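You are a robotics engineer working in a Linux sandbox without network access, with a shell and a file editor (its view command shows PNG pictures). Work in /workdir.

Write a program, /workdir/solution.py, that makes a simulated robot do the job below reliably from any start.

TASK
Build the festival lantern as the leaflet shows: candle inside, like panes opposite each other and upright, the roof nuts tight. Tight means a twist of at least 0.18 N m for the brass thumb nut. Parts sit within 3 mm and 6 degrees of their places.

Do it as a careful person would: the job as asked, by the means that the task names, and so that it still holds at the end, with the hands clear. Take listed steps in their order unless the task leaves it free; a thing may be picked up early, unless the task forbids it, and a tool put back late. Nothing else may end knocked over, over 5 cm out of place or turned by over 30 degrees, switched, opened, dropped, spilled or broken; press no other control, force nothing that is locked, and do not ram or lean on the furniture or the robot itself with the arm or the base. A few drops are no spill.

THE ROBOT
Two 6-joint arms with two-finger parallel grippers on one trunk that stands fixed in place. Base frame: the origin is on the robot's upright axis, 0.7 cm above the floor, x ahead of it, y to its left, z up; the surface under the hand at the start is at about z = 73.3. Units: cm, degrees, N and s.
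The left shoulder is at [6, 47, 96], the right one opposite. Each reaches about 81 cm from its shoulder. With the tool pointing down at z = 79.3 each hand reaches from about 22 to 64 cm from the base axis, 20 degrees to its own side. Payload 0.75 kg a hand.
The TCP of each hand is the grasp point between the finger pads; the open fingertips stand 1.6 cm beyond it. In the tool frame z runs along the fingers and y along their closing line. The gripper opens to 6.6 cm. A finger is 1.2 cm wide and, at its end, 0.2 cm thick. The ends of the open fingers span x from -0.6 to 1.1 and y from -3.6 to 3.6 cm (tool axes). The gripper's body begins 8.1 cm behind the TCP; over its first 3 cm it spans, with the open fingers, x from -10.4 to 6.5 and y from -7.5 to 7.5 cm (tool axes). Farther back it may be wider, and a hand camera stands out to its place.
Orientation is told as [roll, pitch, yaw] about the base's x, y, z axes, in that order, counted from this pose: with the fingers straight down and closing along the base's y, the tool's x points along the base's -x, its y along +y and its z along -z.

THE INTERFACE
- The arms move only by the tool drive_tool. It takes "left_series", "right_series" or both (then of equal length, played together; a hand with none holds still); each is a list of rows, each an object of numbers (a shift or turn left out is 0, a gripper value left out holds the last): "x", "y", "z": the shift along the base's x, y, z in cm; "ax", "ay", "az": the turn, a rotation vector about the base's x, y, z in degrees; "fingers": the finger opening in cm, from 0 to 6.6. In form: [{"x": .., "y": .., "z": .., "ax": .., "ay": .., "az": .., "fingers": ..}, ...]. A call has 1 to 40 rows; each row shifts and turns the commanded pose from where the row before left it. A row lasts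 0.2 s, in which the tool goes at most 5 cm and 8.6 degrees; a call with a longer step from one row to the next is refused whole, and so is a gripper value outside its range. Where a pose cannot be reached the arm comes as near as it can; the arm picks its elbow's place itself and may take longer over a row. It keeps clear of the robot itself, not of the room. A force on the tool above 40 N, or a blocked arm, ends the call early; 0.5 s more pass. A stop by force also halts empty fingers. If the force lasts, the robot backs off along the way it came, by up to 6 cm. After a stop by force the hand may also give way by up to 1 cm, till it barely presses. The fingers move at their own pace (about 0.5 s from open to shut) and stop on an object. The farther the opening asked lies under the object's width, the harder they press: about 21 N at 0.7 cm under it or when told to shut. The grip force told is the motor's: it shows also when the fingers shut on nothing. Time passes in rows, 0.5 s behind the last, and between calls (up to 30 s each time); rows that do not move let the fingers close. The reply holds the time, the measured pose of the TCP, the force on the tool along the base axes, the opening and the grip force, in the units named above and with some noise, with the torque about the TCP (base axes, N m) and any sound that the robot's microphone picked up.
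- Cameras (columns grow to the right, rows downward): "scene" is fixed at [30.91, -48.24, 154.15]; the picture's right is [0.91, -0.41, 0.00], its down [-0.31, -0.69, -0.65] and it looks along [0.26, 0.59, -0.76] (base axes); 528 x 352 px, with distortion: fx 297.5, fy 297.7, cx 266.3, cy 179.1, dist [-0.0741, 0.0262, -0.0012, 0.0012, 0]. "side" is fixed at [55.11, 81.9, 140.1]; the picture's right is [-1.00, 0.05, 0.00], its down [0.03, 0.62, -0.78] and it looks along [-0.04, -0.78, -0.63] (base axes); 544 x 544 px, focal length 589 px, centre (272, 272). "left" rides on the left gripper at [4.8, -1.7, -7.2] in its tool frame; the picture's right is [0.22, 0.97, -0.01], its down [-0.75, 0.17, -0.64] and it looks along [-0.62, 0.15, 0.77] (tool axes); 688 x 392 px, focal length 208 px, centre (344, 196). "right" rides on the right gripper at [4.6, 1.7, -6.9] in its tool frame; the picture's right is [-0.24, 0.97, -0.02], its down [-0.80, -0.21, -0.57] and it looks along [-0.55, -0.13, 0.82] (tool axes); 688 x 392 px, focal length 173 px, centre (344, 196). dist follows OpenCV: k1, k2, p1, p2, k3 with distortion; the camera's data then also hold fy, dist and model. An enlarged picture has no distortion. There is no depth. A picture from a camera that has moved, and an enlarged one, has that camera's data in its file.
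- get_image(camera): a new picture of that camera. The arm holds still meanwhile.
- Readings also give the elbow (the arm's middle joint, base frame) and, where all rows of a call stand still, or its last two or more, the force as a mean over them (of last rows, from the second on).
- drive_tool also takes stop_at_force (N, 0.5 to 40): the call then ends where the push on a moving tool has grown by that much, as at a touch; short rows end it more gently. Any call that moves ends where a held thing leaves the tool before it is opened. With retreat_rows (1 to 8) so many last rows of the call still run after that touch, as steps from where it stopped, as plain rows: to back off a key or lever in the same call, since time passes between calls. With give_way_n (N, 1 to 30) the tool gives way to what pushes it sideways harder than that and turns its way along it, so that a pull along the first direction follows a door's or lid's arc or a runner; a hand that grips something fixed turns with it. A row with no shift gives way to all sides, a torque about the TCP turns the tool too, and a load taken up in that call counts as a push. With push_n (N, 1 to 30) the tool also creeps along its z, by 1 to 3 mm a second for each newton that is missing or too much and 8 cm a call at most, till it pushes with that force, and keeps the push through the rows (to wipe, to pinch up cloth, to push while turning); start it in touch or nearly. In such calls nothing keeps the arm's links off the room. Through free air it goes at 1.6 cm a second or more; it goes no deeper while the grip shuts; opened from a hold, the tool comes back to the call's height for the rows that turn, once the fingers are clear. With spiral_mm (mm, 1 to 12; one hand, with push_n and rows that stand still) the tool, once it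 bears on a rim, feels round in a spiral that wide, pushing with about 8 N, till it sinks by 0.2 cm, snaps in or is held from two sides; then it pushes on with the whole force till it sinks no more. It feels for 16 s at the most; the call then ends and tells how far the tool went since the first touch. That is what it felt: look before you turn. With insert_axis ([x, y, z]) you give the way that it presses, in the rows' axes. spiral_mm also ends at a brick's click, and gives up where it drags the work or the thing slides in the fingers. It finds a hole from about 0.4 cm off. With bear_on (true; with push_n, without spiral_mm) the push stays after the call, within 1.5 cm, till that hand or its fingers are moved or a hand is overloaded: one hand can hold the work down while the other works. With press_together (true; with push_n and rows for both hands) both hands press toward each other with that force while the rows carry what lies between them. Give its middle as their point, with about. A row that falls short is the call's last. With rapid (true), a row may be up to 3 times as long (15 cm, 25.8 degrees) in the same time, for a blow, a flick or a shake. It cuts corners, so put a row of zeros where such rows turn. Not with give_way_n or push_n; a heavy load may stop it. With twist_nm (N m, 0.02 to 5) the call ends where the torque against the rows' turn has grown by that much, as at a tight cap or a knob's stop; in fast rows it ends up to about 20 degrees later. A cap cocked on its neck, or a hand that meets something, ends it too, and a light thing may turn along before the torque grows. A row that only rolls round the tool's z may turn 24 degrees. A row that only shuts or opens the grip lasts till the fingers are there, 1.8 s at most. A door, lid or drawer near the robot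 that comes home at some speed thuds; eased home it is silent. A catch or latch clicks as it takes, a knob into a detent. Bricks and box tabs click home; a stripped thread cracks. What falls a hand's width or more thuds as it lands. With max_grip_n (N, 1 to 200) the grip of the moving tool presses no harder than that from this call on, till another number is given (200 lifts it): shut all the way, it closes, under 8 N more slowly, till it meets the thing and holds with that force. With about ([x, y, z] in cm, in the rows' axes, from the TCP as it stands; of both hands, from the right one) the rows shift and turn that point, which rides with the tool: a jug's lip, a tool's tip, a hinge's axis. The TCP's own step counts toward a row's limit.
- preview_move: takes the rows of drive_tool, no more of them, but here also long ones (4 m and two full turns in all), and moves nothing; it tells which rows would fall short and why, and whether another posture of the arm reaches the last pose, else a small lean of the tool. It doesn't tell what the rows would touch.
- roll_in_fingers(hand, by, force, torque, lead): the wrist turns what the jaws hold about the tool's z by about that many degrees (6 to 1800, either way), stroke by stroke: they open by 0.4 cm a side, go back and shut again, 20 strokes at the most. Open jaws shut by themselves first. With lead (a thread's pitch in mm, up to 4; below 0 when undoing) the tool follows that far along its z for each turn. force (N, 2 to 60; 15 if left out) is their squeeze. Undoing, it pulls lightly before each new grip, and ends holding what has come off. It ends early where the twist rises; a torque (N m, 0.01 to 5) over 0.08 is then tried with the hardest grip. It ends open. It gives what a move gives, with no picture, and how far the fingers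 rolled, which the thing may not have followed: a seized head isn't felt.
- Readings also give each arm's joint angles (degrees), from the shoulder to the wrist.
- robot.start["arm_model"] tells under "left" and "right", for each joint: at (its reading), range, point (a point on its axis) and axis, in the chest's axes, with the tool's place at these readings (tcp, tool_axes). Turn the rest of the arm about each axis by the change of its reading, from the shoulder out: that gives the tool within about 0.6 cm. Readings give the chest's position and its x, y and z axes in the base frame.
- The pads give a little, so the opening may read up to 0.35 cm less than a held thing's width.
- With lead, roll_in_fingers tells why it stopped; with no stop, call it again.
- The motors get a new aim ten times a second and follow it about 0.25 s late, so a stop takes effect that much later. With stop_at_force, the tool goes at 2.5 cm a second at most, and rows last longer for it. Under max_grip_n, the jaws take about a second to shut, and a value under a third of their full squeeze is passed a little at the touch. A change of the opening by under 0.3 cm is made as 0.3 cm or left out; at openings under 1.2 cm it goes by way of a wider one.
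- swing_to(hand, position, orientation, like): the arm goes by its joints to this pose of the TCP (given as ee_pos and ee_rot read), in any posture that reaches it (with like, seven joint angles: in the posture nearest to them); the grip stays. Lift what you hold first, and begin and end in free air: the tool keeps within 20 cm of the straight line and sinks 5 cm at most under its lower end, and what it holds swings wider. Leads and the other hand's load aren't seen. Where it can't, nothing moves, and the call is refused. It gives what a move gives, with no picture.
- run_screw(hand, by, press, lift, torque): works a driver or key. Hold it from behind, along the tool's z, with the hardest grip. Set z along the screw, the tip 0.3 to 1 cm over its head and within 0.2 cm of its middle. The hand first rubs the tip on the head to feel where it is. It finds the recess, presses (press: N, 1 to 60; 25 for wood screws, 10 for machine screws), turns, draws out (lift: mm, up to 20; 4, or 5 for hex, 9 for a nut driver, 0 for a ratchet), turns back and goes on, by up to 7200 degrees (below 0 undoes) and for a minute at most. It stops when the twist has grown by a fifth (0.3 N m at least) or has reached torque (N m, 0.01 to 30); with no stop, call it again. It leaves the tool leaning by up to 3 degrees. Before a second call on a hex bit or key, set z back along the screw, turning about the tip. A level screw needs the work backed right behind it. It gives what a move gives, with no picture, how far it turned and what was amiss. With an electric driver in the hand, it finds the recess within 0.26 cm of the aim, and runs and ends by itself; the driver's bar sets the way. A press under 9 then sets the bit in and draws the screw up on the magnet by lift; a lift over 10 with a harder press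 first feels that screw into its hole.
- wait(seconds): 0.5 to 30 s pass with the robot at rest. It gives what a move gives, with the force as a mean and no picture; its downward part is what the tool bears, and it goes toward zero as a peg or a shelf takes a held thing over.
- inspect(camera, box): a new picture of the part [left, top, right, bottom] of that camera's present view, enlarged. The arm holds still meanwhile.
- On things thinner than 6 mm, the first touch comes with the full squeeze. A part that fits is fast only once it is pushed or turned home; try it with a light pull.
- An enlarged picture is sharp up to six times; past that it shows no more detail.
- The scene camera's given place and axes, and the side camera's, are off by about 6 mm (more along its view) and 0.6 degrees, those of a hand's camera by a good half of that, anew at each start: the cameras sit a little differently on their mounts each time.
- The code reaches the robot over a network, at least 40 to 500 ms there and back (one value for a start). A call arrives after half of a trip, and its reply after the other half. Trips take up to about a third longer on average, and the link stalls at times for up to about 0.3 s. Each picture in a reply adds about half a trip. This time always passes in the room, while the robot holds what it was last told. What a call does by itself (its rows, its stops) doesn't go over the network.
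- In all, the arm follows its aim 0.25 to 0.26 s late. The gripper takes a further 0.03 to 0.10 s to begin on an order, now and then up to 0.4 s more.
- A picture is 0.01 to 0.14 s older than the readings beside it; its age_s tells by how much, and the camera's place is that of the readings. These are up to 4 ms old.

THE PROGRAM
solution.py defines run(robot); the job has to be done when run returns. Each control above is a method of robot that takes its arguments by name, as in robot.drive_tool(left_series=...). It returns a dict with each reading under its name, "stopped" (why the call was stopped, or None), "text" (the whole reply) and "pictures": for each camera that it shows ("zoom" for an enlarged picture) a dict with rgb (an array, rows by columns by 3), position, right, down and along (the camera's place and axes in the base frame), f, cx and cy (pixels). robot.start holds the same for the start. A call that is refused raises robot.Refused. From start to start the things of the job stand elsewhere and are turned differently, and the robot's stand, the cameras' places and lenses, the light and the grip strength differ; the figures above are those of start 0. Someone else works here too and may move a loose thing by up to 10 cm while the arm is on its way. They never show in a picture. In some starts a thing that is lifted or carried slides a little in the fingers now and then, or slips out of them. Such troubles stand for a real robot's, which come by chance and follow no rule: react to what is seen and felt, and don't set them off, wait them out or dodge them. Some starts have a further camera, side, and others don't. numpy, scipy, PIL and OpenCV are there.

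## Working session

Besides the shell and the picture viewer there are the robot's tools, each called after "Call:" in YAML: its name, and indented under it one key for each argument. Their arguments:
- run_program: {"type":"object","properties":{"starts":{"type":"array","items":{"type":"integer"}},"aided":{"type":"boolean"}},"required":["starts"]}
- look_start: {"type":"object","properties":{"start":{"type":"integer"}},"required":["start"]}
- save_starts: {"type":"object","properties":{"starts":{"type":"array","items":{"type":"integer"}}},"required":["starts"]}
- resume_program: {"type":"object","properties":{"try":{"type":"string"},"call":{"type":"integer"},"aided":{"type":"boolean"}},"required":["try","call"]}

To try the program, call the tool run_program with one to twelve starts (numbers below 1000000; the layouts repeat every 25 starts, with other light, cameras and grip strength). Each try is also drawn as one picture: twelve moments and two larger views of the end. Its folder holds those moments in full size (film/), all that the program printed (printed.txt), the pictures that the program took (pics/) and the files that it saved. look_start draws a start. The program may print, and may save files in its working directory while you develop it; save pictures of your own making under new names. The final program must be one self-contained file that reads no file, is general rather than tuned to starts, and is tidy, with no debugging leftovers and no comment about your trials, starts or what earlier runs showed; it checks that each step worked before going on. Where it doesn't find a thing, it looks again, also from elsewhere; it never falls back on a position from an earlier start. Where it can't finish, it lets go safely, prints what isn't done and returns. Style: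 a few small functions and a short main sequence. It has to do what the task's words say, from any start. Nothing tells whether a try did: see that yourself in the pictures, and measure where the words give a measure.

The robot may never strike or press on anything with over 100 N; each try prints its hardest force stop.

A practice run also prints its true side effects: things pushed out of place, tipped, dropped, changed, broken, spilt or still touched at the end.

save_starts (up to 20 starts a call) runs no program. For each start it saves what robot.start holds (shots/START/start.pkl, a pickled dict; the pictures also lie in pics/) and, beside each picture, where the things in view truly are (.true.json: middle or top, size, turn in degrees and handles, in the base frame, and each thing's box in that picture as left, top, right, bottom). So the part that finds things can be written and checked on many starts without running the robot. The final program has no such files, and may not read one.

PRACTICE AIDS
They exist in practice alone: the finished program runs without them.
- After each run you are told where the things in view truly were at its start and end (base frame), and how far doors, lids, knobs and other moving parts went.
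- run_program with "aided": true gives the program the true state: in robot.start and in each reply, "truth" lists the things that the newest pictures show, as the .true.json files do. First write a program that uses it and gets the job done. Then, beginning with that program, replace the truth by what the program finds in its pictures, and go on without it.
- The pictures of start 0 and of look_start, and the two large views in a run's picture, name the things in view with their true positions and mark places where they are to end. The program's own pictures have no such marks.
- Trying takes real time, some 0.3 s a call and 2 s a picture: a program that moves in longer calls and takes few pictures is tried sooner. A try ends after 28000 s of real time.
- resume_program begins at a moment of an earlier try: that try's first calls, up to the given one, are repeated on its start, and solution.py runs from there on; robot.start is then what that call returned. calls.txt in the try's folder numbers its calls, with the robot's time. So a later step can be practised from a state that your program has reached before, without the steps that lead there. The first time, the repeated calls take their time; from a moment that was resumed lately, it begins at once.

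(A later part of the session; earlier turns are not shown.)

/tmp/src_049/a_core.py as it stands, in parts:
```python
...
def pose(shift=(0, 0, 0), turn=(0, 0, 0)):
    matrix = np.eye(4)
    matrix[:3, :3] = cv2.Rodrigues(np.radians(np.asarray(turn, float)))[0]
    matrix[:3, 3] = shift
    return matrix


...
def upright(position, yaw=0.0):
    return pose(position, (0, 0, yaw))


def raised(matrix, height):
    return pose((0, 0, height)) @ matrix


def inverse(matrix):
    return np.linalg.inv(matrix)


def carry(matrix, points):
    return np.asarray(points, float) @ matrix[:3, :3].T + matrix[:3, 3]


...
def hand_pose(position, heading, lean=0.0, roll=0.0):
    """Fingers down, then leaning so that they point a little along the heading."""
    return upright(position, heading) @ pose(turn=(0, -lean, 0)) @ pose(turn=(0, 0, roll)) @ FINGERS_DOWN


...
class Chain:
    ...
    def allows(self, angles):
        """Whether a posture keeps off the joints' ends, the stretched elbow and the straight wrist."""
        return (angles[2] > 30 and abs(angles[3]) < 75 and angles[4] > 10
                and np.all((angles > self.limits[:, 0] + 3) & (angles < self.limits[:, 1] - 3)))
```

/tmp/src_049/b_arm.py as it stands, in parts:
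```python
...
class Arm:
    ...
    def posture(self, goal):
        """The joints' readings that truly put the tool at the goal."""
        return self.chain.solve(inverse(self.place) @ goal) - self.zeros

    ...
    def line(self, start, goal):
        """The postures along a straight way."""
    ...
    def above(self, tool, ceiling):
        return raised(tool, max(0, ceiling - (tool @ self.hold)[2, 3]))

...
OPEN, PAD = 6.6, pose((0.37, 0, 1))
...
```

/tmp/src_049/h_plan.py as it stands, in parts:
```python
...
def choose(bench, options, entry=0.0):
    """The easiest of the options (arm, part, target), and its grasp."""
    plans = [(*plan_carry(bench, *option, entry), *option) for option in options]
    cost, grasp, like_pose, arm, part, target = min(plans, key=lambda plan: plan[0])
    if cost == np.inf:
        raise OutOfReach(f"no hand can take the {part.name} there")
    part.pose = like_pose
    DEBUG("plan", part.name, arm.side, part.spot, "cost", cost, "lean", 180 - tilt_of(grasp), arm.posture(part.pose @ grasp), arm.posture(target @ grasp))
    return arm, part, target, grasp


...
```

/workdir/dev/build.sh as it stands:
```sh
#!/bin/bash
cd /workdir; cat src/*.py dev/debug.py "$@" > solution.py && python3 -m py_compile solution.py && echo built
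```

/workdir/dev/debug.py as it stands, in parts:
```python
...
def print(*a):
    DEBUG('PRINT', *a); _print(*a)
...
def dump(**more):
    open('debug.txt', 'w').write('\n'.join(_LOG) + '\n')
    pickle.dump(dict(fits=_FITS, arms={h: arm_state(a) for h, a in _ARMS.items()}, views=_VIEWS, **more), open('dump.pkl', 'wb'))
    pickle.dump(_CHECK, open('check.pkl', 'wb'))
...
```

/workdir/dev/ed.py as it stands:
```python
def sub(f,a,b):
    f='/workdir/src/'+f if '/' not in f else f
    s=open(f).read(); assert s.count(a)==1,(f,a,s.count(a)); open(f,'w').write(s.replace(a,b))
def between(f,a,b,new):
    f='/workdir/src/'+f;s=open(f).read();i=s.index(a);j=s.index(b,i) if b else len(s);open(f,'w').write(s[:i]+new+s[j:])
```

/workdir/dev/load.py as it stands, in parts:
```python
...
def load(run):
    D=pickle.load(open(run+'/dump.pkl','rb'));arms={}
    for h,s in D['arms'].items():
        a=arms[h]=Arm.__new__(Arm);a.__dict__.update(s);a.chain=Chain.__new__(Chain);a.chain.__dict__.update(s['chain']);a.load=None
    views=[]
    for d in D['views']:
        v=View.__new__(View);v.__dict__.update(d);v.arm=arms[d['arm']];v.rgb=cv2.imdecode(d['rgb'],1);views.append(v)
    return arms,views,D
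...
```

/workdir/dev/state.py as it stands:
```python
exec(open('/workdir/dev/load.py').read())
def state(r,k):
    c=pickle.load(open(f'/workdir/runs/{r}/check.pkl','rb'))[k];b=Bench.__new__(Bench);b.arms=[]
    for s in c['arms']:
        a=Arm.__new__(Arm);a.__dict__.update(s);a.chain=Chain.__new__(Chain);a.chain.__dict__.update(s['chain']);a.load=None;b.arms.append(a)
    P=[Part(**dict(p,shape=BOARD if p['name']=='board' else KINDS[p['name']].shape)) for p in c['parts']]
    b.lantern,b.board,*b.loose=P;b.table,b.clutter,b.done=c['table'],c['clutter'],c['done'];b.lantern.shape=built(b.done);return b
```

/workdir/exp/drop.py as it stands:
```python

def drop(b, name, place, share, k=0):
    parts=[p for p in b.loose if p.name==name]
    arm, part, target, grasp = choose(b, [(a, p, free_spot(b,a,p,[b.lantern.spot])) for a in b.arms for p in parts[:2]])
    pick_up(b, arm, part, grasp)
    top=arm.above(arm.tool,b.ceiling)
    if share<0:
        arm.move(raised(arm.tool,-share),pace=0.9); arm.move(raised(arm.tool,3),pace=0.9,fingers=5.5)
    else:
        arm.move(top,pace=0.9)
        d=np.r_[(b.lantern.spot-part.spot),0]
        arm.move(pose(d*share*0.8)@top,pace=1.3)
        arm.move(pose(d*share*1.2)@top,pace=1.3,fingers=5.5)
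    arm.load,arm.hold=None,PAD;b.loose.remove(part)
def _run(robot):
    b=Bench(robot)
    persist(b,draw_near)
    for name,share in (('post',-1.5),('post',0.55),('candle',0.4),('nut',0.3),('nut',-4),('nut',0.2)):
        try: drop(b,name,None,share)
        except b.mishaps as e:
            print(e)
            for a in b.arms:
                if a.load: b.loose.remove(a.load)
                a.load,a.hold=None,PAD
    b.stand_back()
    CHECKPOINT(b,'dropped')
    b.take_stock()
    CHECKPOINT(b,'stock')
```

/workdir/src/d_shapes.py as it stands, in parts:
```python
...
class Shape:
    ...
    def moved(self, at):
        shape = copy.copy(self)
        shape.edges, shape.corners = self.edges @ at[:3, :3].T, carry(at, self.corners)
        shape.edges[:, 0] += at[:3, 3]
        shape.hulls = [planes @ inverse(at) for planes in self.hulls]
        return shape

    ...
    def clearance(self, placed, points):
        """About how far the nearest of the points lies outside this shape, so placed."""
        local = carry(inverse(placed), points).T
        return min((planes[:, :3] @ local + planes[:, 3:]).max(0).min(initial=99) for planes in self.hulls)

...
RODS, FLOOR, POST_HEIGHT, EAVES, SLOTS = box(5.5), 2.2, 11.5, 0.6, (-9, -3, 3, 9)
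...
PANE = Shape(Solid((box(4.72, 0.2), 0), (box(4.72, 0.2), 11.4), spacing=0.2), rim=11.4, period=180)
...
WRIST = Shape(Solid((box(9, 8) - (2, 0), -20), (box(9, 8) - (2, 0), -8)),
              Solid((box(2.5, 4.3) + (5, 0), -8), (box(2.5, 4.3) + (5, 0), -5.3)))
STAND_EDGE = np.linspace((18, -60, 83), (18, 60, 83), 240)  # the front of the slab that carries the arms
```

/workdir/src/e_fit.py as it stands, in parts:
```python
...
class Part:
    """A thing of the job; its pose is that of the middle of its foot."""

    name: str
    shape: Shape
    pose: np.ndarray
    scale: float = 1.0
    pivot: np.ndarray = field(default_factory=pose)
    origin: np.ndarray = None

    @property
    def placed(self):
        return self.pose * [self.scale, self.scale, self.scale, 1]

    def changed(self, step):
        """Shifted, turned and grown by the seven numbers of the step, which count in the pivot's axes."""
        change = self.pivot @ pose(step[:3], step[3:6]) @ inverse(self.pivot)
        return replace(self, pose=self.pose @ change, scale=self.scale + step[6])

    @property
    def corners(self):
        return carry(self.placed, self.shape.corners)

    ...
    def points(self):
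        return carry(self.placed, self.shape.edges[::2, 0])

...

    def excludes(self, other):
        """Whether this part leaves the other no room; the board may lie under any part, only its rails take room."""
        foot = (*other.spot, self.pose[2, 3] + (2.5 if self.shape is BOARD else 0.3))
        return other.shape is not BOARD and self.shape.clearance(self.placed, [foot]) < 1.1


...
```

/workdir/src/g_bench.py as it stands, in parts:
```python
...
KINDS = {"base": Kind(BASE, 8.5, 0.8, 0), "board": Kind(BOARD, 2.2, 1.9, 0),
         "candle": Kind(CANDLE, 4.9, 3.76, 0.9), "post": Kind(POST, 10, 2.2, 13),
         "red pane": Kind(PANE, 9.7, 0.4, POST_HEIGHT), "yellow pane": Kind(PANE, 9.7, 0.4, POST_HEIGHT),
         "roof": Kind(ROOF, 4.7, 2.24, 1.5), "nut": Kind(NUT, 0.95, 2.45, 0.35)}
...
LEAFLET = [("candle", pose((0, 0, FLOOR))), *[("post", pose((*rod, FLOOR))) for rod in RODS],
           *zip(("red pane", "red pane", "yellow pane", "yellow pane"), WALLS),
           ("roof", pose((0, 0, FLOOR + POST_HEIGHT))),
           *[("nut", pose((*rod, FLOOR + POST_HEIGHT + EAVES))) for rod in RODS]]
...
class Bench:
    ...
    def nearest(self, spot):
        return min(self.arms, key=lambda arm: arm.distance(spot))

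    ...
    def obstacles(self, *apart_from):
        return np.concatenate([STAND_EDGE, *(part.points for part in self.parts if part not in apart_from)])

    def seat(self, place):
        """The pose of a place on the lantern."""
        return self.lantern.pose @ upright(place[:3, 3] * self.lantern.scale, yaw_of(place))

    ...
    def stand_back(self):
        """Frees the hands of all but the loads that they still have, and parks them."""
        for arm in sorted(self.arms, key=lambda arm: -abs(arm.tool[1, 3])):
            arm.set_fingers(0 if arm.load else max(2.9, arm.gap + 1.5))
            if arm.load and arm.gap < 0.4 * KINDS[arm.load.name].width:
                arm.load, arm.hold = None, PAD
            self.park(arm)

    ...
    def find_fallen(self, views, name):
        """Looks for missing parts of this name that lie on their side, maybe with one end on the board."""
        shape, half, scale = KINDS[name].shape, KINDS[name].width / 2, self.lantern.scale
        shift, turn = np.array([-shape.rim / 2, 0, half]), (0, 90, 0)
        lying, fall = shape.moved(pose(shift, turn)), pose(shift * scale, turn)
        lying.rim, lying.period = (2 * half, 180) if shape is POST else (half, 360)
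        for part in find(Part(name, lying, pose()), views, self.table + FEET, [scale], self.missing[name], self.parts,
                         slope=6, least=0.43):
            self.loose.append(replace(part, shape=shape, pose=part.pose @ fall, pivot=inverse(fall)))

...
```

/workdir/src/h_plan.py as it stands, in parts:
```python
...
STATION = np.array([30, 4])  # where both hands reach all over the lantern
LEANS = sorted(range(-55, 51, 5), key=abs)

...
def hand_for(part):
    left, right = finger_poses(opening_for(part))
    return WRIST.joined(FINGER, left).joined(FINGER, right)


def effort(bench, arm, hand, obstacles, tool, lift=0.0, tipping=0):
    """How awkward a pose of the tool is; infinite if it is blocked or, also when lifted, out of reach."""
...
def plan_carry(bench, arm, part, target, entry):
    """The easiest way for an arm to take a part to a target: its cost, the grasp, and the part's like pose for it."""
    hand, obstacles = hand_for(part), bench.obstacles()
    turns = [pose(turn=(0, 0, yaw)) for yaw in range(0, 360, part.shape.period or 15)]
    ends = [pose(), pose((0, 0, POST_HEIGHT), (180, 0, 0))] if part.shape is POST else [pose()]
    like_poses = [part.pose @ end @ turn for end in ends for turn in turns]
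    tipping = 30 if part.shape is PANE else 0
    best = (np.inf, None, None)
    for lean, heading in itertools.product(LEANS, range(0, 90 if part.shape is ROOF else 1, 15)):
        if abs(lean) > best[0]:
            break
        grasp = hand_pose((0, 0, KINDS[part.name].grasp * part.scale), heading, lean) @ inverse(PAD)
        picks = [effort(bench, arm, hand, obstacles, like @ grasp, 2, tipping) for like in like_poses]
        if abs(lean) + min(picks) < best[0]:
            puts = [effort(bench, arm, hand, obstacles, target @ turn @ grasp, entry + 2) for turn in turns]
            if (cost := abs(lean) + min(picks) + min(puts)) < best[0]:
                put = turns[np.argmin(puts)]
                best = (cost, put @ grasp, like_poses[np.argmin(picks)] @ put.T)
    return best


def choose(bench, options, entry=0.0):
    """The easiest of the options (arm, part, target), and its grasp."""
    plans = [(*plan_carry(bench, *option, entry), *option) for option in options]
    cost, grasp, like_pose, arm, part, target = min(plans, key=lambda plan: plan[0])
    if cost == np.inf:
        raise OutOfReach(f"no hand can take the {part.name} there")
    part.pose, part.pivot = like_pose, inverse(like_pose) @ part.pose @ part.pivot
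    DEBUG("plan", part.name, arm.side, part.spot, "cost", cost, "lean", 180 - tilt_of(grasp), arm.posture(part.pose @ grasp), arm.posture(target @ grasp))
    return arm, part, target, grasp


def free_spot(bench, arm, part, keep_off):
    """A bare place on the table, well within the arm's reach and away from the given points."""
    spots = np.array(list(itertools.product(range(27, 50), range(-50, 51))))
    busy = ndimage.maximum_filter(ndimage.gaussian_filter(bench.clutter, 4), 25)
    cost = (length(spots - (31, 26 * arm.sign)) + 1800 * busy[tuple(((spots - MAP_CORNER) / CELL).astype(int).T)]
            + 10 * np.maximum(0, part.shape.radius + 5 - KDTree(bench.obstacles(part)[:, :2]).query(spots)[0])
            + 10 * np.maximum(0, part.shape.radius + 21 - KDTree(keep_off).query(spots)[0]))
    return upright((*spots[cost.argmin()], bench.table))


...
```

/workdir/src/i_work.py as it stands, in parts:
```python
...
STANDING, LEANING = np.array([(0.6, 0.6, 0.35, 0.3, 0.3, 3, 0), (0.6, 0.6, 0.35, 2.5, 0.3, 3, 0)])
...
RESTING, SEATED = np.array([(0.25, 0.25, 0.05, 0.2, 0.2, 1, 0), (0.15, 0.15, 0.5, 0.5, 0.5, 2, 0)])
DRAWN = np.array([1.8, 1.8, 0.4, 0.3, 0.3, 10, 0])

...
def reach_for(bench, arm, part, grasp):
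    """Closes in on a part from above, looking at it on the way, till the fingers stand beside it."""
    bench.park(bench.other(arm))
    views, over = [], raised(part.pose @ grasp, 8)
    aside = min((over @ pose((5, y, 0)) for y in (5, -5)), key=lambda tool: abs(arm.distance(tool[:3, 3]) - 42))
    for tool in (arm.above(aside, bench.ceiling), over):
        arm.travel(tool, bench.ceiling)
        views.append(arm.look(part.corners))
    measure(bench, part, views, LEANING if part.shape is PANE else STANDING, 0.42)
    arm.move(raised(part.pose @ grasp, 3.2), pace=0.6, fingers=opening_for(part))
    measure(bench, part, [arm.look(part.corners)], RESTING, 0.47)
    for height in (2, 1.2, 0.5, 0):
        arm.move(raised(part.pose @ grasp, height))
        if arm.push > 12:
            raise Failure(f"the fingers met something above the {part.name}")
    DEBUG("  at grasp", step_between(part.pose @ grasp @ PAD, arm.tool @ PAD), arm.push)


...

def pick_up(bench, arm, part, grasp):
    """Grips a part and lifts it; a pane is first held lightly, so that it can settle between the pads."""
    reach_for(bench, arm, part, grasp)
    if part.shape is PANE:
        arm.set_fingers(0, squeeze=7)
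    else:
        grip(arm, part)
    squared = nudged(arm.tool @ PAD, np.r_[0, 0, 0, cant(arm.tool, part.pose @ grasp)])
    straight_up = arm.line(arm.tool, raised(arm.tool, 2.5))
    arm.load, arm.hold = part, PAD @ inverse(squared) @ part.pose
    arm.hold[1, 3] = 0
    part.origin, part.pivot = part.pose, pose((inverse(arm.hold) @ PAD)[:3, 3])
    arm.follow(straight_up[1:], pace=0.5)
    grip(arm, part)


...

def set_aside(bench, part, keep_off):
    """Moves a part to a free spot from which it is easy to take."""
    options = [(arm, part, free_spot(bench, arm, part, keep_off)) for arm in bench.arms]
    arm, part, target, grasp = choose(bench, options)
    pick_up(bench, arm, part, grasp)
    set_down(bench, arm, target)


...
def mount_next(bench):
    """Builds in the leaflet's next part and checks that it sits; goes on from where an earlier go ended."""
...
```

```bash
cd /workdir && export OMP_NUM_THREADS=1; cat > /tmp/tg.py <<'E'
exec(open('/workdir/dev/state.py').read())
def DEBUG(*a): pass
out=[]
for s in (5,6,11,12):
    b=state(f'050_start{s}',1);arms,V,D=load(f'runs/050_start{s}');views=V[-60:]
    n=len(b.loose)
    for name in sorted({"candle", "post"} & set(b.missing)): b.find_fallen(views,name)
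    out.append((s,[(p.name,p.pose,p.pivot) for p in b.loose[n:]]))
pickle.dump(out,open('/tmp/fallen.pkl','wb'))
E
python3 /tmp/tg.py; cat > /tmp/th.py <<'E'
exec(open('/workdir/dev/state.py').read())
for s,L in pickle.load(open('/tmp/fallen.pkl','rb')):
    b=state(f'050_start{s}',1);P=[Part(n,KINDS[n].shape,q,b.lantern.scale,pv) for n,q,pv in L];b.loose+=P
    if s==5: print(b.arms[0].chain.limits.T)
    for p in P:
        a=b.nearest(p.spot);hand=hand_for(p);print(s,p.name,p.spot)
        for end in [pose(), pose((0, 0, POST_HEIGHT), (180, 0, 0))][:1+(p.name=='post')]:
            for lean in (-70,-60,-50,-40,40,50,60,70):
                g=hand_pose((0,0,KINDS[p.name].grasp*p.scale),0,lean)@inverse(PAD)
                t=min((p.pose@end@pose(turn=(0,0,y))@g for y in range(0,360,90)),key=lambda t:t[2,2])
                q=a.posture(t)
                print('  %d:%s%.1f/%.1f/%.1f'%(lean,'' if a.chain.allows(q) else 'X(%d,%d,%d)'%tuple(q[3:]),min(9,hand.clearance(t,STAND_EDGE)),hand.clearance(t,b.obstacles(p)[240:]),carry(t,hand.corners)[:,2].min()-b.table),end='')
            print()
E
python3 /tmp/th.py
```

```text
[[-175. -104.    2. -175. -105. -175.]
 [ 175.   70.  178.  175.  126.  175.]]
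5 post [33.18 23.79]
  -70:8.1/-3.5/1.5  -60:9.0/-4.5/1.5  -50:9.0/-5.2/1.4  -40:9.0/-5.1/0.8  40:9.0/-4.9/-0.8  50:9.0/-5.2/1.4  60:9.0/-5.1/1.5  70:9.0/-4.5/1.5
  -70:2.6/-1.9/1.5  -60:1.5/-1.9/1.5  -50:0.3/-1.9/1.4  -40:-1.3/-2.0/0.8  40:-3.0/-4.1/-0.7  50:-2.3/-3.2/1.4  60:-0.9/-1.9/1.5  70:0.1/-1.9/1.5
5 post [36.61 40.77]
  -70:9.0/0.4/0.4  -60:9.0/0.4/0.4  -50:9.0/0.6/0.4  -40:9.0/0.7/-0.4  40:9.0/0.7/-1.9  50:9.0/0.7/0.4  60:9.0/0.4/0.4  70:9.0/0.4/0.4
  -70:5.8/0.5/0.4  -60:X(-74,-19,31)4.0/0.5/0.4  -50:X(-58,-33,9)1.9/0.3/0.4  -40:X(-54,-48,-2)-0.6/0.2/-0.2  40:X(-54,-49,176)-1.6/0.1/-1.7  50:X(-57,-34,-172)-1.9/0.2/0.4  60:X(-71,-20,-152)0.5/0.3/0.4  70:2.4/0.5/0.4
6 post [21.79 26.92]
  -70:6.3/-0.4/0.6  -60:8.8/-2.7/0.5  -50:9.0/-4.8/0.5  -40:9.0/-6.0/0.0  40:9.0/-6.0/-1.4  50:8.9/-6.0/0.5  60:8.1/-5.9/0.5  70:7.9/-4.5/0.6
  -70:-0.9/5.5/0.3  -60:X(-88,-32,21)-1.2/6.4/0.3  -50:X(-83,-43,6)-1.4/6.9/0.3  -40:X(-84,-54,-2)-1.3/6.9/-0.6  40:X(-84,-54,175)-0.7/6.9/-2.2  50:X(-83,-43,-175)-1.0/6.9/0.3  60:X(-87,-32,-160)-1.2/6.9/0.3  70:-1.3/6.9/0.3
11 candle [ 47.39 -28.36]
  -70:9.0/4.1/1.3  -60:X(6,106,-166)9.0/2.8/1.3  -50:X(9,123,-164)9.0/2.0/1.2  -40:X(12,131,-163)9.0/1.5/0.7  40:X(12,130,16)9.0/-1.8/-0.7  50:X(9,123,15)9.0/-0.0/1.2  60:X(7,111,14)9.0/2.1/1.3  70:9.0/4.4/1.3
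11 post [26.28 16.22]
  -70:5.0/-4.6/0.5  -60:7.0/-5.6/0.5  -50:X(-9,115,161)8.7/-6.0/0.5  -40:X(-13,131,158)9.0/-6.0/-0.1  40:X(-13,131,-21)9.0/-5.5/-1.6  50:X(-10,119,-19)8.1/-5.8/0.5  60:7.2/-6.0/0.5  70:6.9/-5.9/0.5
  -70:-2.0/2.2/0.5  -60:X(-71,-15,39)-3.1/2.6/0.5  -50:X(-47,-29,12)-4.4/4.5/0.4  -40:X(-41,-45,1)-5.7/4.5/-0.3  40:X(-41,-46,-179)-5.8/4.5/-1.8  50:X(-46,-30,-169)-5.5/4.5/0.4  60:X(-67,-16,-144)-4.9/4.5/0.5  70:-3.3/3.6/0.5
12 post [28.15 38.53]
  -70:4.7/-0.8/0.4  -60:5.9/-2.0/0.4  -50:7.0/-3.3/0.3  -40:7.8/-3.5/-0.4  40:7.8/-4.6/-2.0  50:7.0/-3.7/0.3  60:5.9/-4.1/0.4  70:4.7/-2.9/0.4
  -70:X(-86,14,126)-0.5/2.5/0.5  -60:X(61,-23,-14)-1.4/4.3/0.4  -50:X(56,-38,0)-2.5/6.7/0.4  -40:X(58,-53,11)-3.7/8.7/-0.2  40:X(58,-54,-165)-4.5/7.0/-1.7  50:X(55,-39,-176)-4.8/6.4/0.4  60:X(60,-24,168)-3.6/6.0/0.4  70:X(88,-11,132)-2.6/4.9/0.5
```

```bash
cd /workdir && python3 - <<'E'
exec(open('/workdir/dev/ed.py').read())
sub('h_plan.py','LEANS = sorted(range(-55, 51, 5), key=abs)','LEANS, FALLEN_LEANS = sorted(range(-40, 51, 5), key=abs), sorted(range(-95, 96, 5), key=abs)')
sub('h_plan.py','''    for lean, heading in itertools.product(LEANS, range(0, 90 if''','''    for lean, heading in itertools.product(leans, range(0, 90 if''')
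sub('h_plan.py','''    tipping = 30 if part.shape is PANE else 0
''','''    tipping, leans = 30 if part.shape is PANE else 0, FALLEN_LEANS if part.fallen else LEANS
''')
sub('h_plan.py','    part.pose, part.pivot = like_pose, inverse(like_pose) @ part.pose @ part.pivot\n','    part.pose = like_pose\n')
sub('g_bench.py','''        lying, fall = shape.moved(pose(shift, turn)), pose(shift * scale, turn)
''','''        lying = shape.moved(pose(shift, turn))
''')
sub('g_bench.py','pose=part.pose @ fall, pivot=inverse(fall)))','pose=part.pose @ pose(shift * scale, turn)))')
sub('e_fit.py','''    def excludes(self''','''    @property
    def fallen(self):
        return self.pose[2, 2] < 0.5

    def excludes(self''')
E
export OMP_NUM_THREADS=1; cat > /tmp/th.py <<'E'
exec(open('/workdir/dev/state.py').read())
def DEBUG(*a): print('    ',*a)
for s,L in pickle.load(open('/tmp/fallen.pkl','rb')):
    b=state(f'050_start{s}',1);b.clutter/=60;P=[Part(n,KINDS[n].shape,q,b.lantern.scale) for n,q,pv in L];b.loose+=P
    for p in P:
        print(s,p.name,p.spot);name=p.name
        for pl in [pl for nm,pl in LEAFLET if nm==name]:
            try: choose(b,[(a,replace(p) and p,b.seat(pl)) for a in b.arms],KINDS[name].entry*p.scale)
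            except Failure as e: print('     -')
        try: choose(b,[(a,p,free_spot(b,a,p,[b.lantern.spot])) for a in b.arms])
        except Failure as e: print('     -')
E
python3 /tmp/th.py | sed -E 's/([0-9])\.[0-9]+/\1/g'
```

```text
5 post [33 23]
     -
     -
     -
     -
     -
5 post [36 40]
     -
     -
     plan post left [36 40] cost 66 lean 50 [  2  56  67 -11  95 -17] [ -89   22  112   53   70 -134]
     plan post left [36 40] cost 65 lean 50 [  2  56  67 -11  95 -17] [ -87   39.     81   51    77 -121]
     plan post left [36 40] cost 68 lean 50 [  2  56  67 -11  95 -17] [ -0   4 150 -70  54 145]
6 post [21 26]
     -
     -
     -
     -
     plan post left [21 26] cost 91 lean 74 [-35  26  116  -8  45 156] [-52  40 105  37  99  21]
11 candle [ 47 -28]
     -
     plan candle right [ 47 -28] cost 74 lean 65 [19 66 38  5 97 13] [  15   45  101   40   88 -157]
11 post [26 16]
     -
     -
     -
     -
     -
12 post [28 38]
     -
     -
     plan post left [28 38] cost 229 lean 79 [ -33   26  119    7    46 -163] [-91  56  72  62 109  43]
     -
     -
```

```bash
cd /workdir && export OMP_NUM_THREADS=1; cat > /tmp/th.py <<'E'
exec(open('/workdir/dev/state.py').read())
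for s,L in pickle.load(open('/tmp/fallen.pkl','rb')):
    b=state(f'050_start{s}',1);b.clutter/=60;P=[Part(n,KINDS[n].shape,q,b.lantern.scale) for n,q,pv in L];b.loose+=P
    for p in P:
        hand=hand_for(p);ob=b.obstacles();print(s,p.name,p.spot)
        turns=[pose(turn=(0,0,y)) for y in range(0,360,p.shape.period or 15)]
        ends=[pose(), pose((0, 0, POST_HEIGHT), (180, 0, 0))][:1+(p.name=='post')]
        for a in b.arms:
            G={l:hand_pose((0,0,KINDS[p.name].grasp*p.scale),0,l)@inverse(PAD) for l in range(-110,111,10) if abs(l)>40}
            print('  pick',a.side,[(l,int(c)) for l,g in G.items() if (c:=min(effort(b,a,hand,ob,p.pose@e@t@g,2) for e in ends for t in turns))<999])
    if s in (6,11):
        a=b.arms[0];ob=b.obstacles(p)
        for y in range(60,-21,-8):
            row=[]
            for x in range(26,51,6):
                ok=[l for l in (-90,-80,-70,70,80,90) if min(effort(b,a,hand,ob,upright((x,y,b.table),w)@G[l],2) for w in range(0,360,15))<40]
                row.append('%3d/%3d'%(min(ok+[0]),max(ok+[0])))
            print('   y',y,*row)
E
python3 /tmp/th.py
```

```text
5 post [33.18 23.79]
  pick left []
  pick right []
5 post [36.61 40.77]
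  pick left [(-110, 27), (-100, 26), (-90, 26), (-80, 28), (-70, 27), (-60, 106), (-50, 100), (50, 6), (60, 22), (70, 26), (80, 19), (90, 16), (100, 27), (110, 30)]
  pick right []
6 post [21.79 26.92]
  pick left [(-110, 16), (-100, 17), (-90, 4), (-80, 5), (90, 29), (100, 3), (110, 6)]
  pick right []
   y 60 -80/  0 -80/ 80 -80/ 90 -80/ 90 -80/ 90
   y 52 -80/  0 -80/  0 -80/ 90 -80/ 90 -80/ 90
   y 44 -80/  0 -80/ 70 -80/ 90   0/  0   0/  0
   y 36 -80/  0 -80/ 80 -80/ 90   0/  0   0/  0
   y 28 -80/  0 -70/ 80   0/  0 -80/ 90 -80/ 90
   y 20 -80/ 80   0/  0   0/  0   0/  0   0/  0
   y 12 -80/ 90 -80/ 90   0/ 70   0/  0   0/  0
   y 4   0/  0   0/ 80   0/  0 -70/ 70   0/  0
   y -4   0/  0   0/  0   0/ 70 -70/ 70   0/  0
   y -12   0/  0   0/  0   0/  0   0/  0   0/  0
   y -20   0/  0   0/  0   0/  0   0/  0   0/  0
11 candle [ 47.39 -28.36]
  pick left []
  pick right [(-110, 6), (-100, 6), (-90, 6), (-80, 5), (-70, 5), (70, 0), (80, 0), (90, 0), (100, 1), (110, 2)]
11 post [26.28 16.22]
  pick left [(-90, 35), (90, 40), (100, 12), (110, 70)]
  pick right []
   y 60 -80/ 70 -80/ 90 -80/ 90 -80/ 90 -80/ 90
   y 52 -80/  0 -80/ 80 -80/ 90 -80/ 90 -80/ 90
   y 44 -80/  0 -80/ 80 -80/ 90 -80/ 90 -80/ 90
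   y 36 -80/  0 -80/ 90 -80/ 90 -80/ 90 -80/ 90
   y 28 -80/ 90 -80/ 90 -80/ 90 -80/ 90 -80/ 80
   y 20 -80/ 70   0/ 90 -70/ 90   0/  0   0/  0
   y 12   0/  0   0/  0   0/  0   0/  0   0/  0
   y 4   0/  0   0/  0   0/  0   0/  0   0/  0
   y -4   0/  0   0/  0   0/  0   0/  0   0/  0
   y -12   0/  0   0/  0   0/  0   0/  0   0/  0
   y -20   0/  0   0/  0   0/  0   0/  0   0/  0
12 post [28.15 38.53]
  pick left [(-110, 1), (-100, 1), (-90, 1), (-80, 108), (90, 4), (100, 43), (110, 8)]
  pick right []
```

```bash
cd /workdir && python3 - <<'E'
exec(open('/workdir/dev/ed.py').read())
sub('h_plan.py','''def free_spot(bench, arm, part, keep_off):
    """A bare place on the table, well within the arm's reach and away from the given points."""''','''def free_spots(bench, arm, part, keep_off):
    """Bare places on the table, well within the arm's reach and away from the given points, the best one first."""''')
sub('h_plan.py','''    return upright((*spots[cost.argmin()], bench.table))''','''    return [upright((*spot, bench.table), 30 * rank) for rank, spot in enumerate(spots[cost.argsort()[:160:8]])]''')
between('i_work.py','def set_aside(','    pick_up(bench, arm, part, grasp)\n    set_down','''def set_aside(bench, part, keep_off):
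    """Stands a part on a free spot from which it is easy to take; for a fallen one, not every spot will do."""
    options = [(arm, part, spot) for arm in bench.arms
               for spot in free_spots(bench, arm, part, keep_off)[:None if part.fallen else 1]]
    arm, part, target, grasp = choose(bench, options, part.fallen * (bench.ceiling - bench.table))
''')
sub('b_arm.py','''        return raised(tool, max(0, ceiling - (tool @ self.hold)[2, 3]))''','''        lowest = min((tool @ self.hold)[2, 3], carry(tool, WRIST.corners)[:, 2].min() + 1)
        return raised(tool, max(0, ceiling - lowest))''')
sub('i_work.py','''DRAWN = np.array([1.8, 1.8, 0.4, 0.3, 0.3, 10, 0])''','''DRAWN, FALLEN = np.array([(1.8, 1.8, 0.4, 0.3, 0.3, 10, 0), (0.6, 0.6, 0.6, 2.5, 2.5, 0.3, 0)])''')
sub('i_work.py','LEANING if part.shape is PANE else STANDING, 0.42)','FALLEN if part.fallen else LEANING if part.shape is PANE else STANDING, 0.42)')
E
grep -n "free_spot" dev/*.py exp/*.py | cut -c1-120
export OMP_NUM_THREADS=1; cat > /tmp/th.py <<'E'
exec(open('/workdir/dev/state.py').read())
import time
def DEBUG(*a): print('    ',*a)
def pick_up(b,a,p,g):
    a.hold=inverse(g)
def set_down(b,a,t):
    goal=t@inverse(a.hold);L=a.line(a.above(goal,b.ceiling),goal);print('     to',t[:2,3],L[0],L[-1]);a.hold=PAD
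for s,L in pickle.load(open('/tmp/fallen.pkl','rb')):
    b=state(f'050_start{s}',1);b.clutter/=30;P=[Part(n,KINDS[n].shape,q,b.lantern.scale) for n,q,pv in L];b.loose+=P
    for p in P:
        print(s,p.name,p.spot);t=time.time()
        try: set_aside(b,p,[b.lantern.spot])
        except Failure as e: print('     -',e)
        print('     %.0fs'%(time.time()-t))
E
python3 /tmp/th.py | sed -E 's/([0-9])\.[0-9]+/\1/g'
```

```text
dev/tplan.py:26:            out.append('[aside');a,p,t,g=choose(b,[(a,p,free_spot(b,a,p,ko)) for a in b.arms]);p.pose=t;
exp/drop.py:4:    arm, part, target, grasp = choose(b, [(a, p, free_spot(b,a,p,[b.lantern.spot])) for a in b.arms for p 
5 post [33 23]
     - no hand can take the post there
     2s
5 post [36 40]
     plan post left [36 40] cost 61 lean 50 [  2  56  67 -11  95 -17] [-71  47  68  32  17  -41]
     to [ 31. -17.] [-71  37  49  12   44 -19] [-71  47  68  32  17  -41]
     1s
6 post [21 26]
     plan post left [21 26] cost 90 lean 79 [-37  24 120   -6  39 153] [ 40   34 132 -47  85  -8]
     to [29. 45.] [ 40   -1 129 -53 110 -39] [ 40   34 132 -47  85  -8]
     2s
11 candle [ 47 -28]
     plan candle right [ 47 -28] cost 74 lean 65 [19 66 38  5 97 13] [ 51  48  94 -34  94 157]
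     to [ 34. -31.] [ 51  24  92 -39 115 141] [ 51  48  94 -34  94 157]
     4s
11 post [26 16]
     plan post left [36 10 ] cost 152 lean 90 [-56  28 114   0  37 152] [ -6  46 114 -67  98 158]
     to [31. 25.] [ -6  14 116 -73 108 130] [ -6  46 114 -67  98 158]
     1s
12 post [28 38]
     plan post left [34 29] cost 105 lean 90 [ -24   14  141    2    26 -150] [ 31  52  97 -60 107 152]
     to [42. 49.] [ 31  26 100 -67 116 130] [ 31  52  97 -60 107 152]
     2s
```

```bash
cd /workdir && sed -i 's/free_spot(b,a,p,ko))/free_spots(b,a,p,ko)[0])/' dev/tplan.py && python3 - <<'E'
s=open('/workdir/exp/drop.py').read()
s=s.replace("free_spot(b,a,p,[b.lantern.spot]))","free_spots(b,a,p,[b.lantern.spot])[0])")
s=s.replace("(('post',-1.5),('post',0.55),('candle',0.4),('nut',0.3),('nut',-4),('nut',0.2))","(('post',0.55),('post',0.35),('candle',0.4))")
s+='''    if 'candle' in b.missing or not any(p.fallen for p in b.loose if p.name=='candle'): LEAFLET.pop(0)
    else:
        try: mount_next(b)
        except b.mishaps as e: print('candle',e);LEAFLET.pop(0);b.stand_back()
    for p in b.loose:
        if p.name=='post' and not p.fallen: p.name='other'
    try:
        for p in [p for p in b.loose if p.name=='post']: mount_next(b)
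    except b.mishaps as e: print('post',e)
    b.stand_back()
'''
open('/workdir/exp/drop.py','w').write(s)
E
dev/build.sh exp/drop.py
```

```text
built
```

Call:
run_program:
  starts: [2,6,7,9,11,12]

```text
start 2: the program ran to its end; ended at 804 s after 339 calls; force stops 0; side effects: none; picture: runs/051_start2/film.png
truly, at the start (base frame, cm): lantern base middle [51.3, 7.6, 80.2], turned -61.0 degrees; grooved post middle [41.3, 37.3, 79.4], turned 91.0 degrees; grooved post middle [48.9, 35.4, 79.4], turned -163.0 degrees; grooved post middle [55.0, 36.3, 79.4], turned 164.0 degrees; grooved post middle [60.6, 36.3, 79.4], turned -104.0 degrees; red lantern pane middle [43.1, 26.1, 79.3], turned -88.0 degrees; yellow lantern pane middle [54.3, 26.6, 79.3], turned -88.0 degrees; red lantern pane middle [48.7, 26.3, 79.3], turned -88.0 degrees; yellow lantern pane middle [59.9, 26.8, 79.3], turned -88.0 degrees; battery candle middle [72.5, -33.0, 76.5], turned 46.0 degrees; lantern roof middle [62.2, -12.6, 75.9], turned -93.0 degrees; brass thumb nut middle [43.0, -8.6, 74.0], turned 68.0 degrees; brass thumb nut middle [43.9, -16.8, 74.0], turned 98.0 degrees; brass thumb nut middle [53.7, -27.5, 74.0], turned 117.0 degrees; brass thumb nut middle [38.7, -24.9, 74.0], turned 117.0 degrees; small socket wheel middle [23.5, 76.7, 74.9], turned -133.0 degrees
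truly, at the end (base frame, cm): lantern base middle [30.0, 4.0, 80.2], turned -62.0 degrees; grooved post middle [29.4, 26.4, 74.1], turned 83.0 degrees; grooved post middle [48.9, 35.4, 79.4], turned -163.0 degrees; grooved post middle [34.7, 19.7, 74.1], turned 40.0 degrees; grooved post middle [60.6, 36.3, 79.4], turned -104.0 degrees; red lantern pane middle [42.9, 26.1, 79.3], turned -88.0 degrees; yellow lantern pane middle [54.3, 26.6, 79.3], turned -88.0 degrees; red lantern pane middle [49.3, 26.4, 79.3], turned -88.0 degrees; yellow lantern pane middle [59.9, 26.8, 79.3], turned -88.0 degrees; battery candle middle [56.0, -47.5, 74.9], turned -178.0 degrees; lantern roof middle [62.3, -12.3, 75.9], turned -94.0 degrees; brass thumb nut middle [31.3, -26.0, 74.0], turned 125.0 degrees; brass thumb nut middle [43.9, -16.8, 74.0], turned 98.0 degrees; brass thumb nut middle [53.7, -27.5, 74.0], turned 117.0 degrees; brass thumb nut middle [38.7, -24.9, 74.0], turned 117.0 degrees; white melon seed dish middle [49.6, -46.3, 74.8], turned 52.0 degrees
the right hand cannot reach [ 52. -15.  96.]
post no hand can take the post there

start 6: the program ran to its end; ended at 601 s after 268 calls; force stops 0; side effects: none; picture: runs/051_start6/film.png
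truly, at the start (base frame, cm): lantern base middle [53.9, 9.8, 82.5], turned -95.0 degrees; grooved post middle [41.9, 47.2, 81.6], turned -18.0 degrees; grooved post middle [47.4, 43.4, 81.6], turned 114.0 degrees; grooved post middle [52.2, 48.2, 81.6], turned -171.0 degrees; grooved post middle [59.5, 49.0, 81.6], turned 84.0 degrees; red lantern pane middle [43.3, 32.4, 81.5], turned -85.0 degrees; yellow lantern pane middle [55.9, 33.4, 81.5], turned -85.0 degrees; red lantern pane middle [49.6, 32.9, 81.5], turned -85.0 degrees; yellow lantern pane middle [62.2, 34.0, 81.5], turned -85.0 degrees; battery candle middle [64.2, -31.1, 78.3], turned 83.0 degrees; lantern roof middle [64.2, -13.3, 77.6], turned -75.0 degrees; brass thumb nut middle [40.3, -5.1, 75.5], turned 139.0 degrees; brass thumb nut middle [47.7, -13.7, 75.5], turned 60.0 degrees; brass thumb nut middle [40.6, -14.5, 75.5], turned 88.0 degrees; brass thumb nut middle [51.9, -12.8, 75.5], turned 62.0 degrees; pine parts board middle [52.1, 37.9, 76.1], turned -85.0 degrees
truly, at the end (base frame, cm): lantern base middle [29.4, 3.5, 82.5], turned -112.0 degrees; grooved post middle [41.9, 47.2, 81.6], turned -18.0 degrees; grooved post middle [47.4, 43.4, 81.6], turned 114.0 degrees; grooved post middle [45.5, 35.7, 81.6], turned -171.0 degrees; grooved post middle [46.2, 29.2, 81.6], turned 83.0 degrees; red lantern pane middle [42.9, 32.3, 81.5], turned -85.0 degrees; yellow lantern pane middle [55.9, 33.4, 81.5], turned -85.0 degrees; red lantern pane middle [49.6, 32.9, 81.5], turned -85.0 degrees; yellow lantern pane middle [62.2, 34.0, 81.5], turned -85.0 degrees; battery candle middle [51.0, -20.1, 78.3], turned 83.0 degrees; lantern roof middle [64.2, -13.3, 77.6], turned -75.0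 degrees; brass thumb nut middle [31.1, -26.0, 75.5], turned 79.0 degrees; brass thumb nut middle [47.7, -13.7, 75.5], turned 60.0 degrees; brass thumb nut middle [40.6, -14.5, 75.5], turned 88.0 degrees; brass thumb nut middle [51.9, -12.8, 75.5], turned 62.0 degrees; white melon seed dish middle [48.1, -36.3, 76.3], turned 62.0 degrees

start 7: the program ran to its end; ended at 803 s after 404 calls; force stops 0; side effects: none; picture: runs/051_start7/film.png
truly, at the start (base frame, cm): lantern base middle [54.6, 6.0, 82.0], turned -107.0 degrees; grooved post middle [45.7, 45.7, 81.1], turned -33.0 degrees; grooved post middle [48.5, 43.5, 81.1], turned 148.0 degrees; grooved post middle [53.7, 37.8, 81.1], turned -134.0 degrees; grooved post middle [60.7, 33.7, 81.1], turned -74.0 degrees; red lantern pane middle [38.0, 35.6, 81.1], turned -126.0 degrees; yellow lantern pane middle [47.7, 28.4, 81.1], turned -126.0 degrees; red lantern pane middle [42.8, 32.0, 81.1], turned -126.0 degrees; yellow lantern pane middle [52.5, 24.9, 81.1], turned -126.0 degrees; battery candle middle [52.2, -32.0, 78.0], turned 131.0 degrees; lantern roof middle [62.3, -15.3, 77.3], turned -105.0 degrees; brass thumb nut middle [44.1, -8.7, 75.3], turned 100.0 degrees; brass thumb nut middle [47.3, -13.0, 75.3], turned 86.0 degrees; brass thumb nut middle [42.8, -16.0, 75.3], turned 90.0 degrees; brass thumb nut middle [42.4, -22.5, 75.3], turned 99.0 degrees; pine parts board middle [48.1, 33.7, 75.8], turned -126.0 degrees
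truly, at the end (base frame, cm): lantern base middle [28.9, 6.7, 82.0], turned -57.0 degrees; grooved post middle [41.2, 34.7, 81.1], turned -33.0 degrees; grooved post middle [32.1, 22.7, 75.4], turned 81.0 degrees; grooved post middle [53.7, 37.8, 81.1], turned -134.0 degrees; grooved post middle [60.7, 33.7, 81.1], turned -74.0 degrees; red lantern pane middle [38.0, 35.6, 81.1], turned -126.0 degrees; yellow lantern pane middle [47.7, 28.4, 81.1], turned -126.0 degrees; red lantern pane middle [42.6, 32.1, 81.0], turned -126.0 degrees; yellow lantern pane middle [52.5, 24.9, 81.1], turned -126.0 degrees; battery candle middle [28.8, 6.7, 80.2], turned -125.0 degrees; lantern roof middle [62.3, -15.3, 77.3], turned -105.0 degrees; brass thumb nut middle [30.8, -25.4, 75.3], turned 128.0 degrees; brass thumb nut middle [47.3, -13.0, 75.3], turned 86.0 degrees; brass thumb nut middle [42.8, -16.0, 75.3], turned 90.0 degrees; brass thumb nut middle [42.4, -22.5, 75.3], turned 99.0 degrees; yellow walnut dish middle [44.4, -51.2, 76.2], turned -168.0 degrees
post no hand can take the post there

start 9: the program ran to its end; ended at 802 s after 398 calls; force stops 0; side effects: none; picture: runs/051_start9/film.png
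truly, at the start (base frame, cm): lantern base middle [57.9, 3.8, 82.3], turned -87.0 degrees; grooved post middle [49.6, 46.5, 81.4], turned 117.0 degrees; grooved post middle [51.6, 43.1, 81.4], turned -61.0 degrees; grooved post middle [57.1, 39.4, 81.4], turned -12.0 degrees; grooved post middle [62.7, 40.6, 81.4], turned -128.0 degrees; red lantern pane middle [40.7, 35.8, 81.4], turned -118.0 degrees; yellow lantern pane middle [51.8, 29.8, 81.4], turned -118.0 degrees; red lantern pane middle [46.2, 32.8, 81.4], turned -118.0 degrees; yellow lantern pane middle [57.4, 26.8, 81.4], turned -118.0 degrees; battery candle middle [60.9, -29.5, 78.1], turned 69.0 degrees; lantern roof middle [66.6, -14.6, 77.5], turned -93.0 degrees; brass thumb nut middle [41.4, -5.3, 75.3], turned 80.0 degrees; brass thumb nut middle [45.1, -13.7, 75.3], turned 116.0 degrees; brass thumb nut middle [46.0, -18.7, 75.3], turned 91.0 degrees; brass thumb nut middle [49.5, -27.6, 75.3], turned 84.0 degrees; pine parts board middle [51.5, 35.4, 75.9], turned -118.0 degrees
truly, at the end (base frame, cm): lantern base middle [29.0, 5.6, 82.3], turned -46.0 degrees; grooved post middle [49.6, 46.5, 81.4], turned 117.0 degrees; grooved post middle [37.2, 5.5, 82.7], turned -135.0 degrees; grooved post middle [39.7, 16.8, 75.4], turned -6.0 degrees; grooved post middle [62.7, 40.6, 81.4], turned -128.0 degrees; red lantern pane middle [40.4, 35.9, 81.3], turned -118.0 degrees; yellow lantern pane middle [51.8, 29.8, 81.4], turned -118.0 degrees; red lantern pane middle [46.8, 32.5, 81.3], turned -118.0 degrees; yellow lantern pane middle [57.4, 26.8, 81.4], turned -118.0 degrees; battery candle middle [52.9, -9.8, 76.3], turned -16.0 degrees; lantern roof middle [66.6, -14.6, 77.5], turned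 -93.0 degrees; brass thumb nut middle [31.3, -25.8, 75.3], turned 51.0 degrees; brass thumb nut middle [45.1, -13.7, 75.3], turned 116.0 degrees; brass thumb nut middle [46.0, -18.7, 75.3], turned 91.0 degrees; brass thumb nut middle [49.5, -27.6, 75.3], turned 84.0 degrees; white melon seed dish middle [49.6, -44.1, 76.0], turned 13.0 degrees
post no hand can take the post there

start 11: the program ran to its end; ended at 1119 s after 480 calls; force stops 0; side effects: none; picture: runs/051_start11/film.png
truly, at the start (base frame, cm): lantern base middle [58.2, -16.2, 81.2], turned -85.0 degrees; grooved post middle [40.7, 20.8, 80.3], turned 81.0 degrees; grooved post middle [46.9, 19.5, 80.3], turned -100.0 degrees; grooved post middle [51.5, 19.9, 80.3], turned -86.0 degrees; grooved post middle [57.4, 21.4, 80.3], turned -63.0 degrees; red lantern pane middle [42.1, 7.4, 80.3], turned -85.0 degrees; yellow lantern pane middle [48.4, 8.0, 80.3], turned -85.0 degrees; red lantern pane middle [54.7, 8.5, 80.3], turned -85.0 degrees; yellow lantern pane middle [61.1, 9.1, 80.3], turned -85.0 degrees; battery candle middle [53.9, -40.6, 77.0], turned 119.0 degrees; lantern roof middle [67.4, -40.7, 76.3], turned -63.0 degrees; brass thumb nut middle [66.1, -27.5, 74.1], turned 78.0 degrees; brass thumb nut middle [48.1, -35.2, 74.1], turned 49.0 degrees; brass thumb nut middle [49.4, -50.9, 74.1], turned 114.0 degrees; brass thumb nut middle [41.9, -47.8, 74.1], turned 108.0 degrees; pine parts board middle [50.9, 13.0, 74.7], turned -85.0 degrees
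truly, at the end (base frame, cm): lantern base middle [26.8, -3.1, 81.2], turned -98.0 degrees; grooved post middle [36.0, 6.3, 75.4], turned -144.0 degrees; grooved post middle [31.8, -9.7, 81.6], turned -10.0 degrees; grooved post middle [51.5, 19.9, 80.3], turned -86.0 degrees; grooved post middle [57.4, 21.4, 80.3], turned -63.0 degrees; red lantern pane middle [42.3, 7.4, 80.2], turned -85.0 degrees; yellow lantern pane middle [48.4, 8.0, 80.3], turned -85.0 degrees; red lantern pane middle [54.8, 8.5, 80.3], turned -85.0 degrees; yellow lantern pane middle [61.1, 9.1, 80.3], turned -85.0 degrees; battery candle middle [26.9, -3.0, 79.4], turned -76.0 degrees; lantern roof middle [67.4, -40.7, 76.3], turned -63.0 degrees; brass thumb nut middle [66.1, -27.5, 74.1], turned 78.0 degrees; brass thumb nut middle [48.1, -35.2, 74.1], turned 49.0 degrees; brass thumb nut middle [49.4, -50.9, 74.1], turned 114.0 degrees; brass thumb nut middle [41.9, -47.8, 74.1], turned 108.0 degrees; small socket wheel middle [22.2, 43.3, 74.8], turned -95.0 degrees

start 12: the program ran to its end; ended at 811 s after 392 calls; force stops 0; side effects: none; picture: runs/051_start12/film.png
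truly, at the start (base frame, cm): lantern base middle [56.2, 2.2, 81.1], turned -91.0 degrees; grooved post middle [44.8, 34.5, 80.3], turned -92.0 degrees; grooved post middle [50.5, 34.3, 80.3], turned -92.0 degrees; grooved post middle [56.3, 34.1, 80.3], turned -92.0 degrees; grooved post middle [62.0, 33.9, 80.3], turned -92.0 degrees; red lantern pane middle [44.6, 22.4, 80.3], turned -92.0 degrees; yellow lantern pane middle [56.1, 22.0, 80.3], turned -92.0 degrees; red lantern pane middle [50.3, 22.2, 80.3], turned -92.0 degrees; yellow lantern pane middle [61.8, 21.8, 80.3], turned -92.0 degrees; battery candle middle [54.8, -37.0, 77.3], turned 88.0 degrees; lantern roof middle [67.2, -23.5, 76.7], turned -90.0 degrees; brass thumb nut middle [39.5, -1.4, 74.7], turned 127.0 degrees; brass thumb nut middle [52.4, -13.0, 74.7], turned 80.0 degrees; brass thumb nut middle [45.6, -18.1, 74.7], turned 106.0 degrees; brass thumb nut middle [44.7, -23.0, 74.7], turned 98.0 degrees; small socket wheel middle [33.8, 65.3, 75.6], turned -33.0 degrees
truly, at the end (base frame, cm): lantern base middle [29.3, 4.2, 81.1], turned -63.0 degrees; grooved post middle [44.8, 34.6, 80.3], turned -108.0 degrees; grooved post middle [37.7, 36.7, 74.9], turned -75.0 degrees; grooved post middle [41.3, 13.4, 74.9], turned 60.0 degrees; grooved post middle [62.0, 33.9, 80.3], turned -92.0 degrees; red lantern pane middle [44.8, 22.4, 80.2], turned -92.0 degrees; yellow lantern pane middle [56.1, 22.0, 80.3], turned -92.0 degrees; red lantern pane middle [50.3, 22.2, 80.3], turned -92.0 degrees; yellow lantern pane middle [61.8, 21.8, 80.3], turned -92.0 degrees; battery candle middle [32.7, -39.8, 77.3], turned 68.0 degrees; lantern roof middle [67.5, -23.4, 76.7], turned -90.0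 degrees; brass thumb nut middle [32.2, -26.2, 74.7], turned 98.0 degrees; brass thumb nut middle [52.4, -13.0, 74.7], turned 80.0 degrees; brass thumb nut middle [45.6, -18.1, 74.7], turned 106.0 degrees; brass thumb nut middle [44.7, -23.0, 74.7], turned 98.0 degrees; white melon seed dish middle [48.9, -44.1, 75.8], turned -19.0 degrees
candle the candle is not where it was
post the left arm was stopped: stopped in row 8 (left hand): the held thing left the tool; the commanded pose is now the measured one
```

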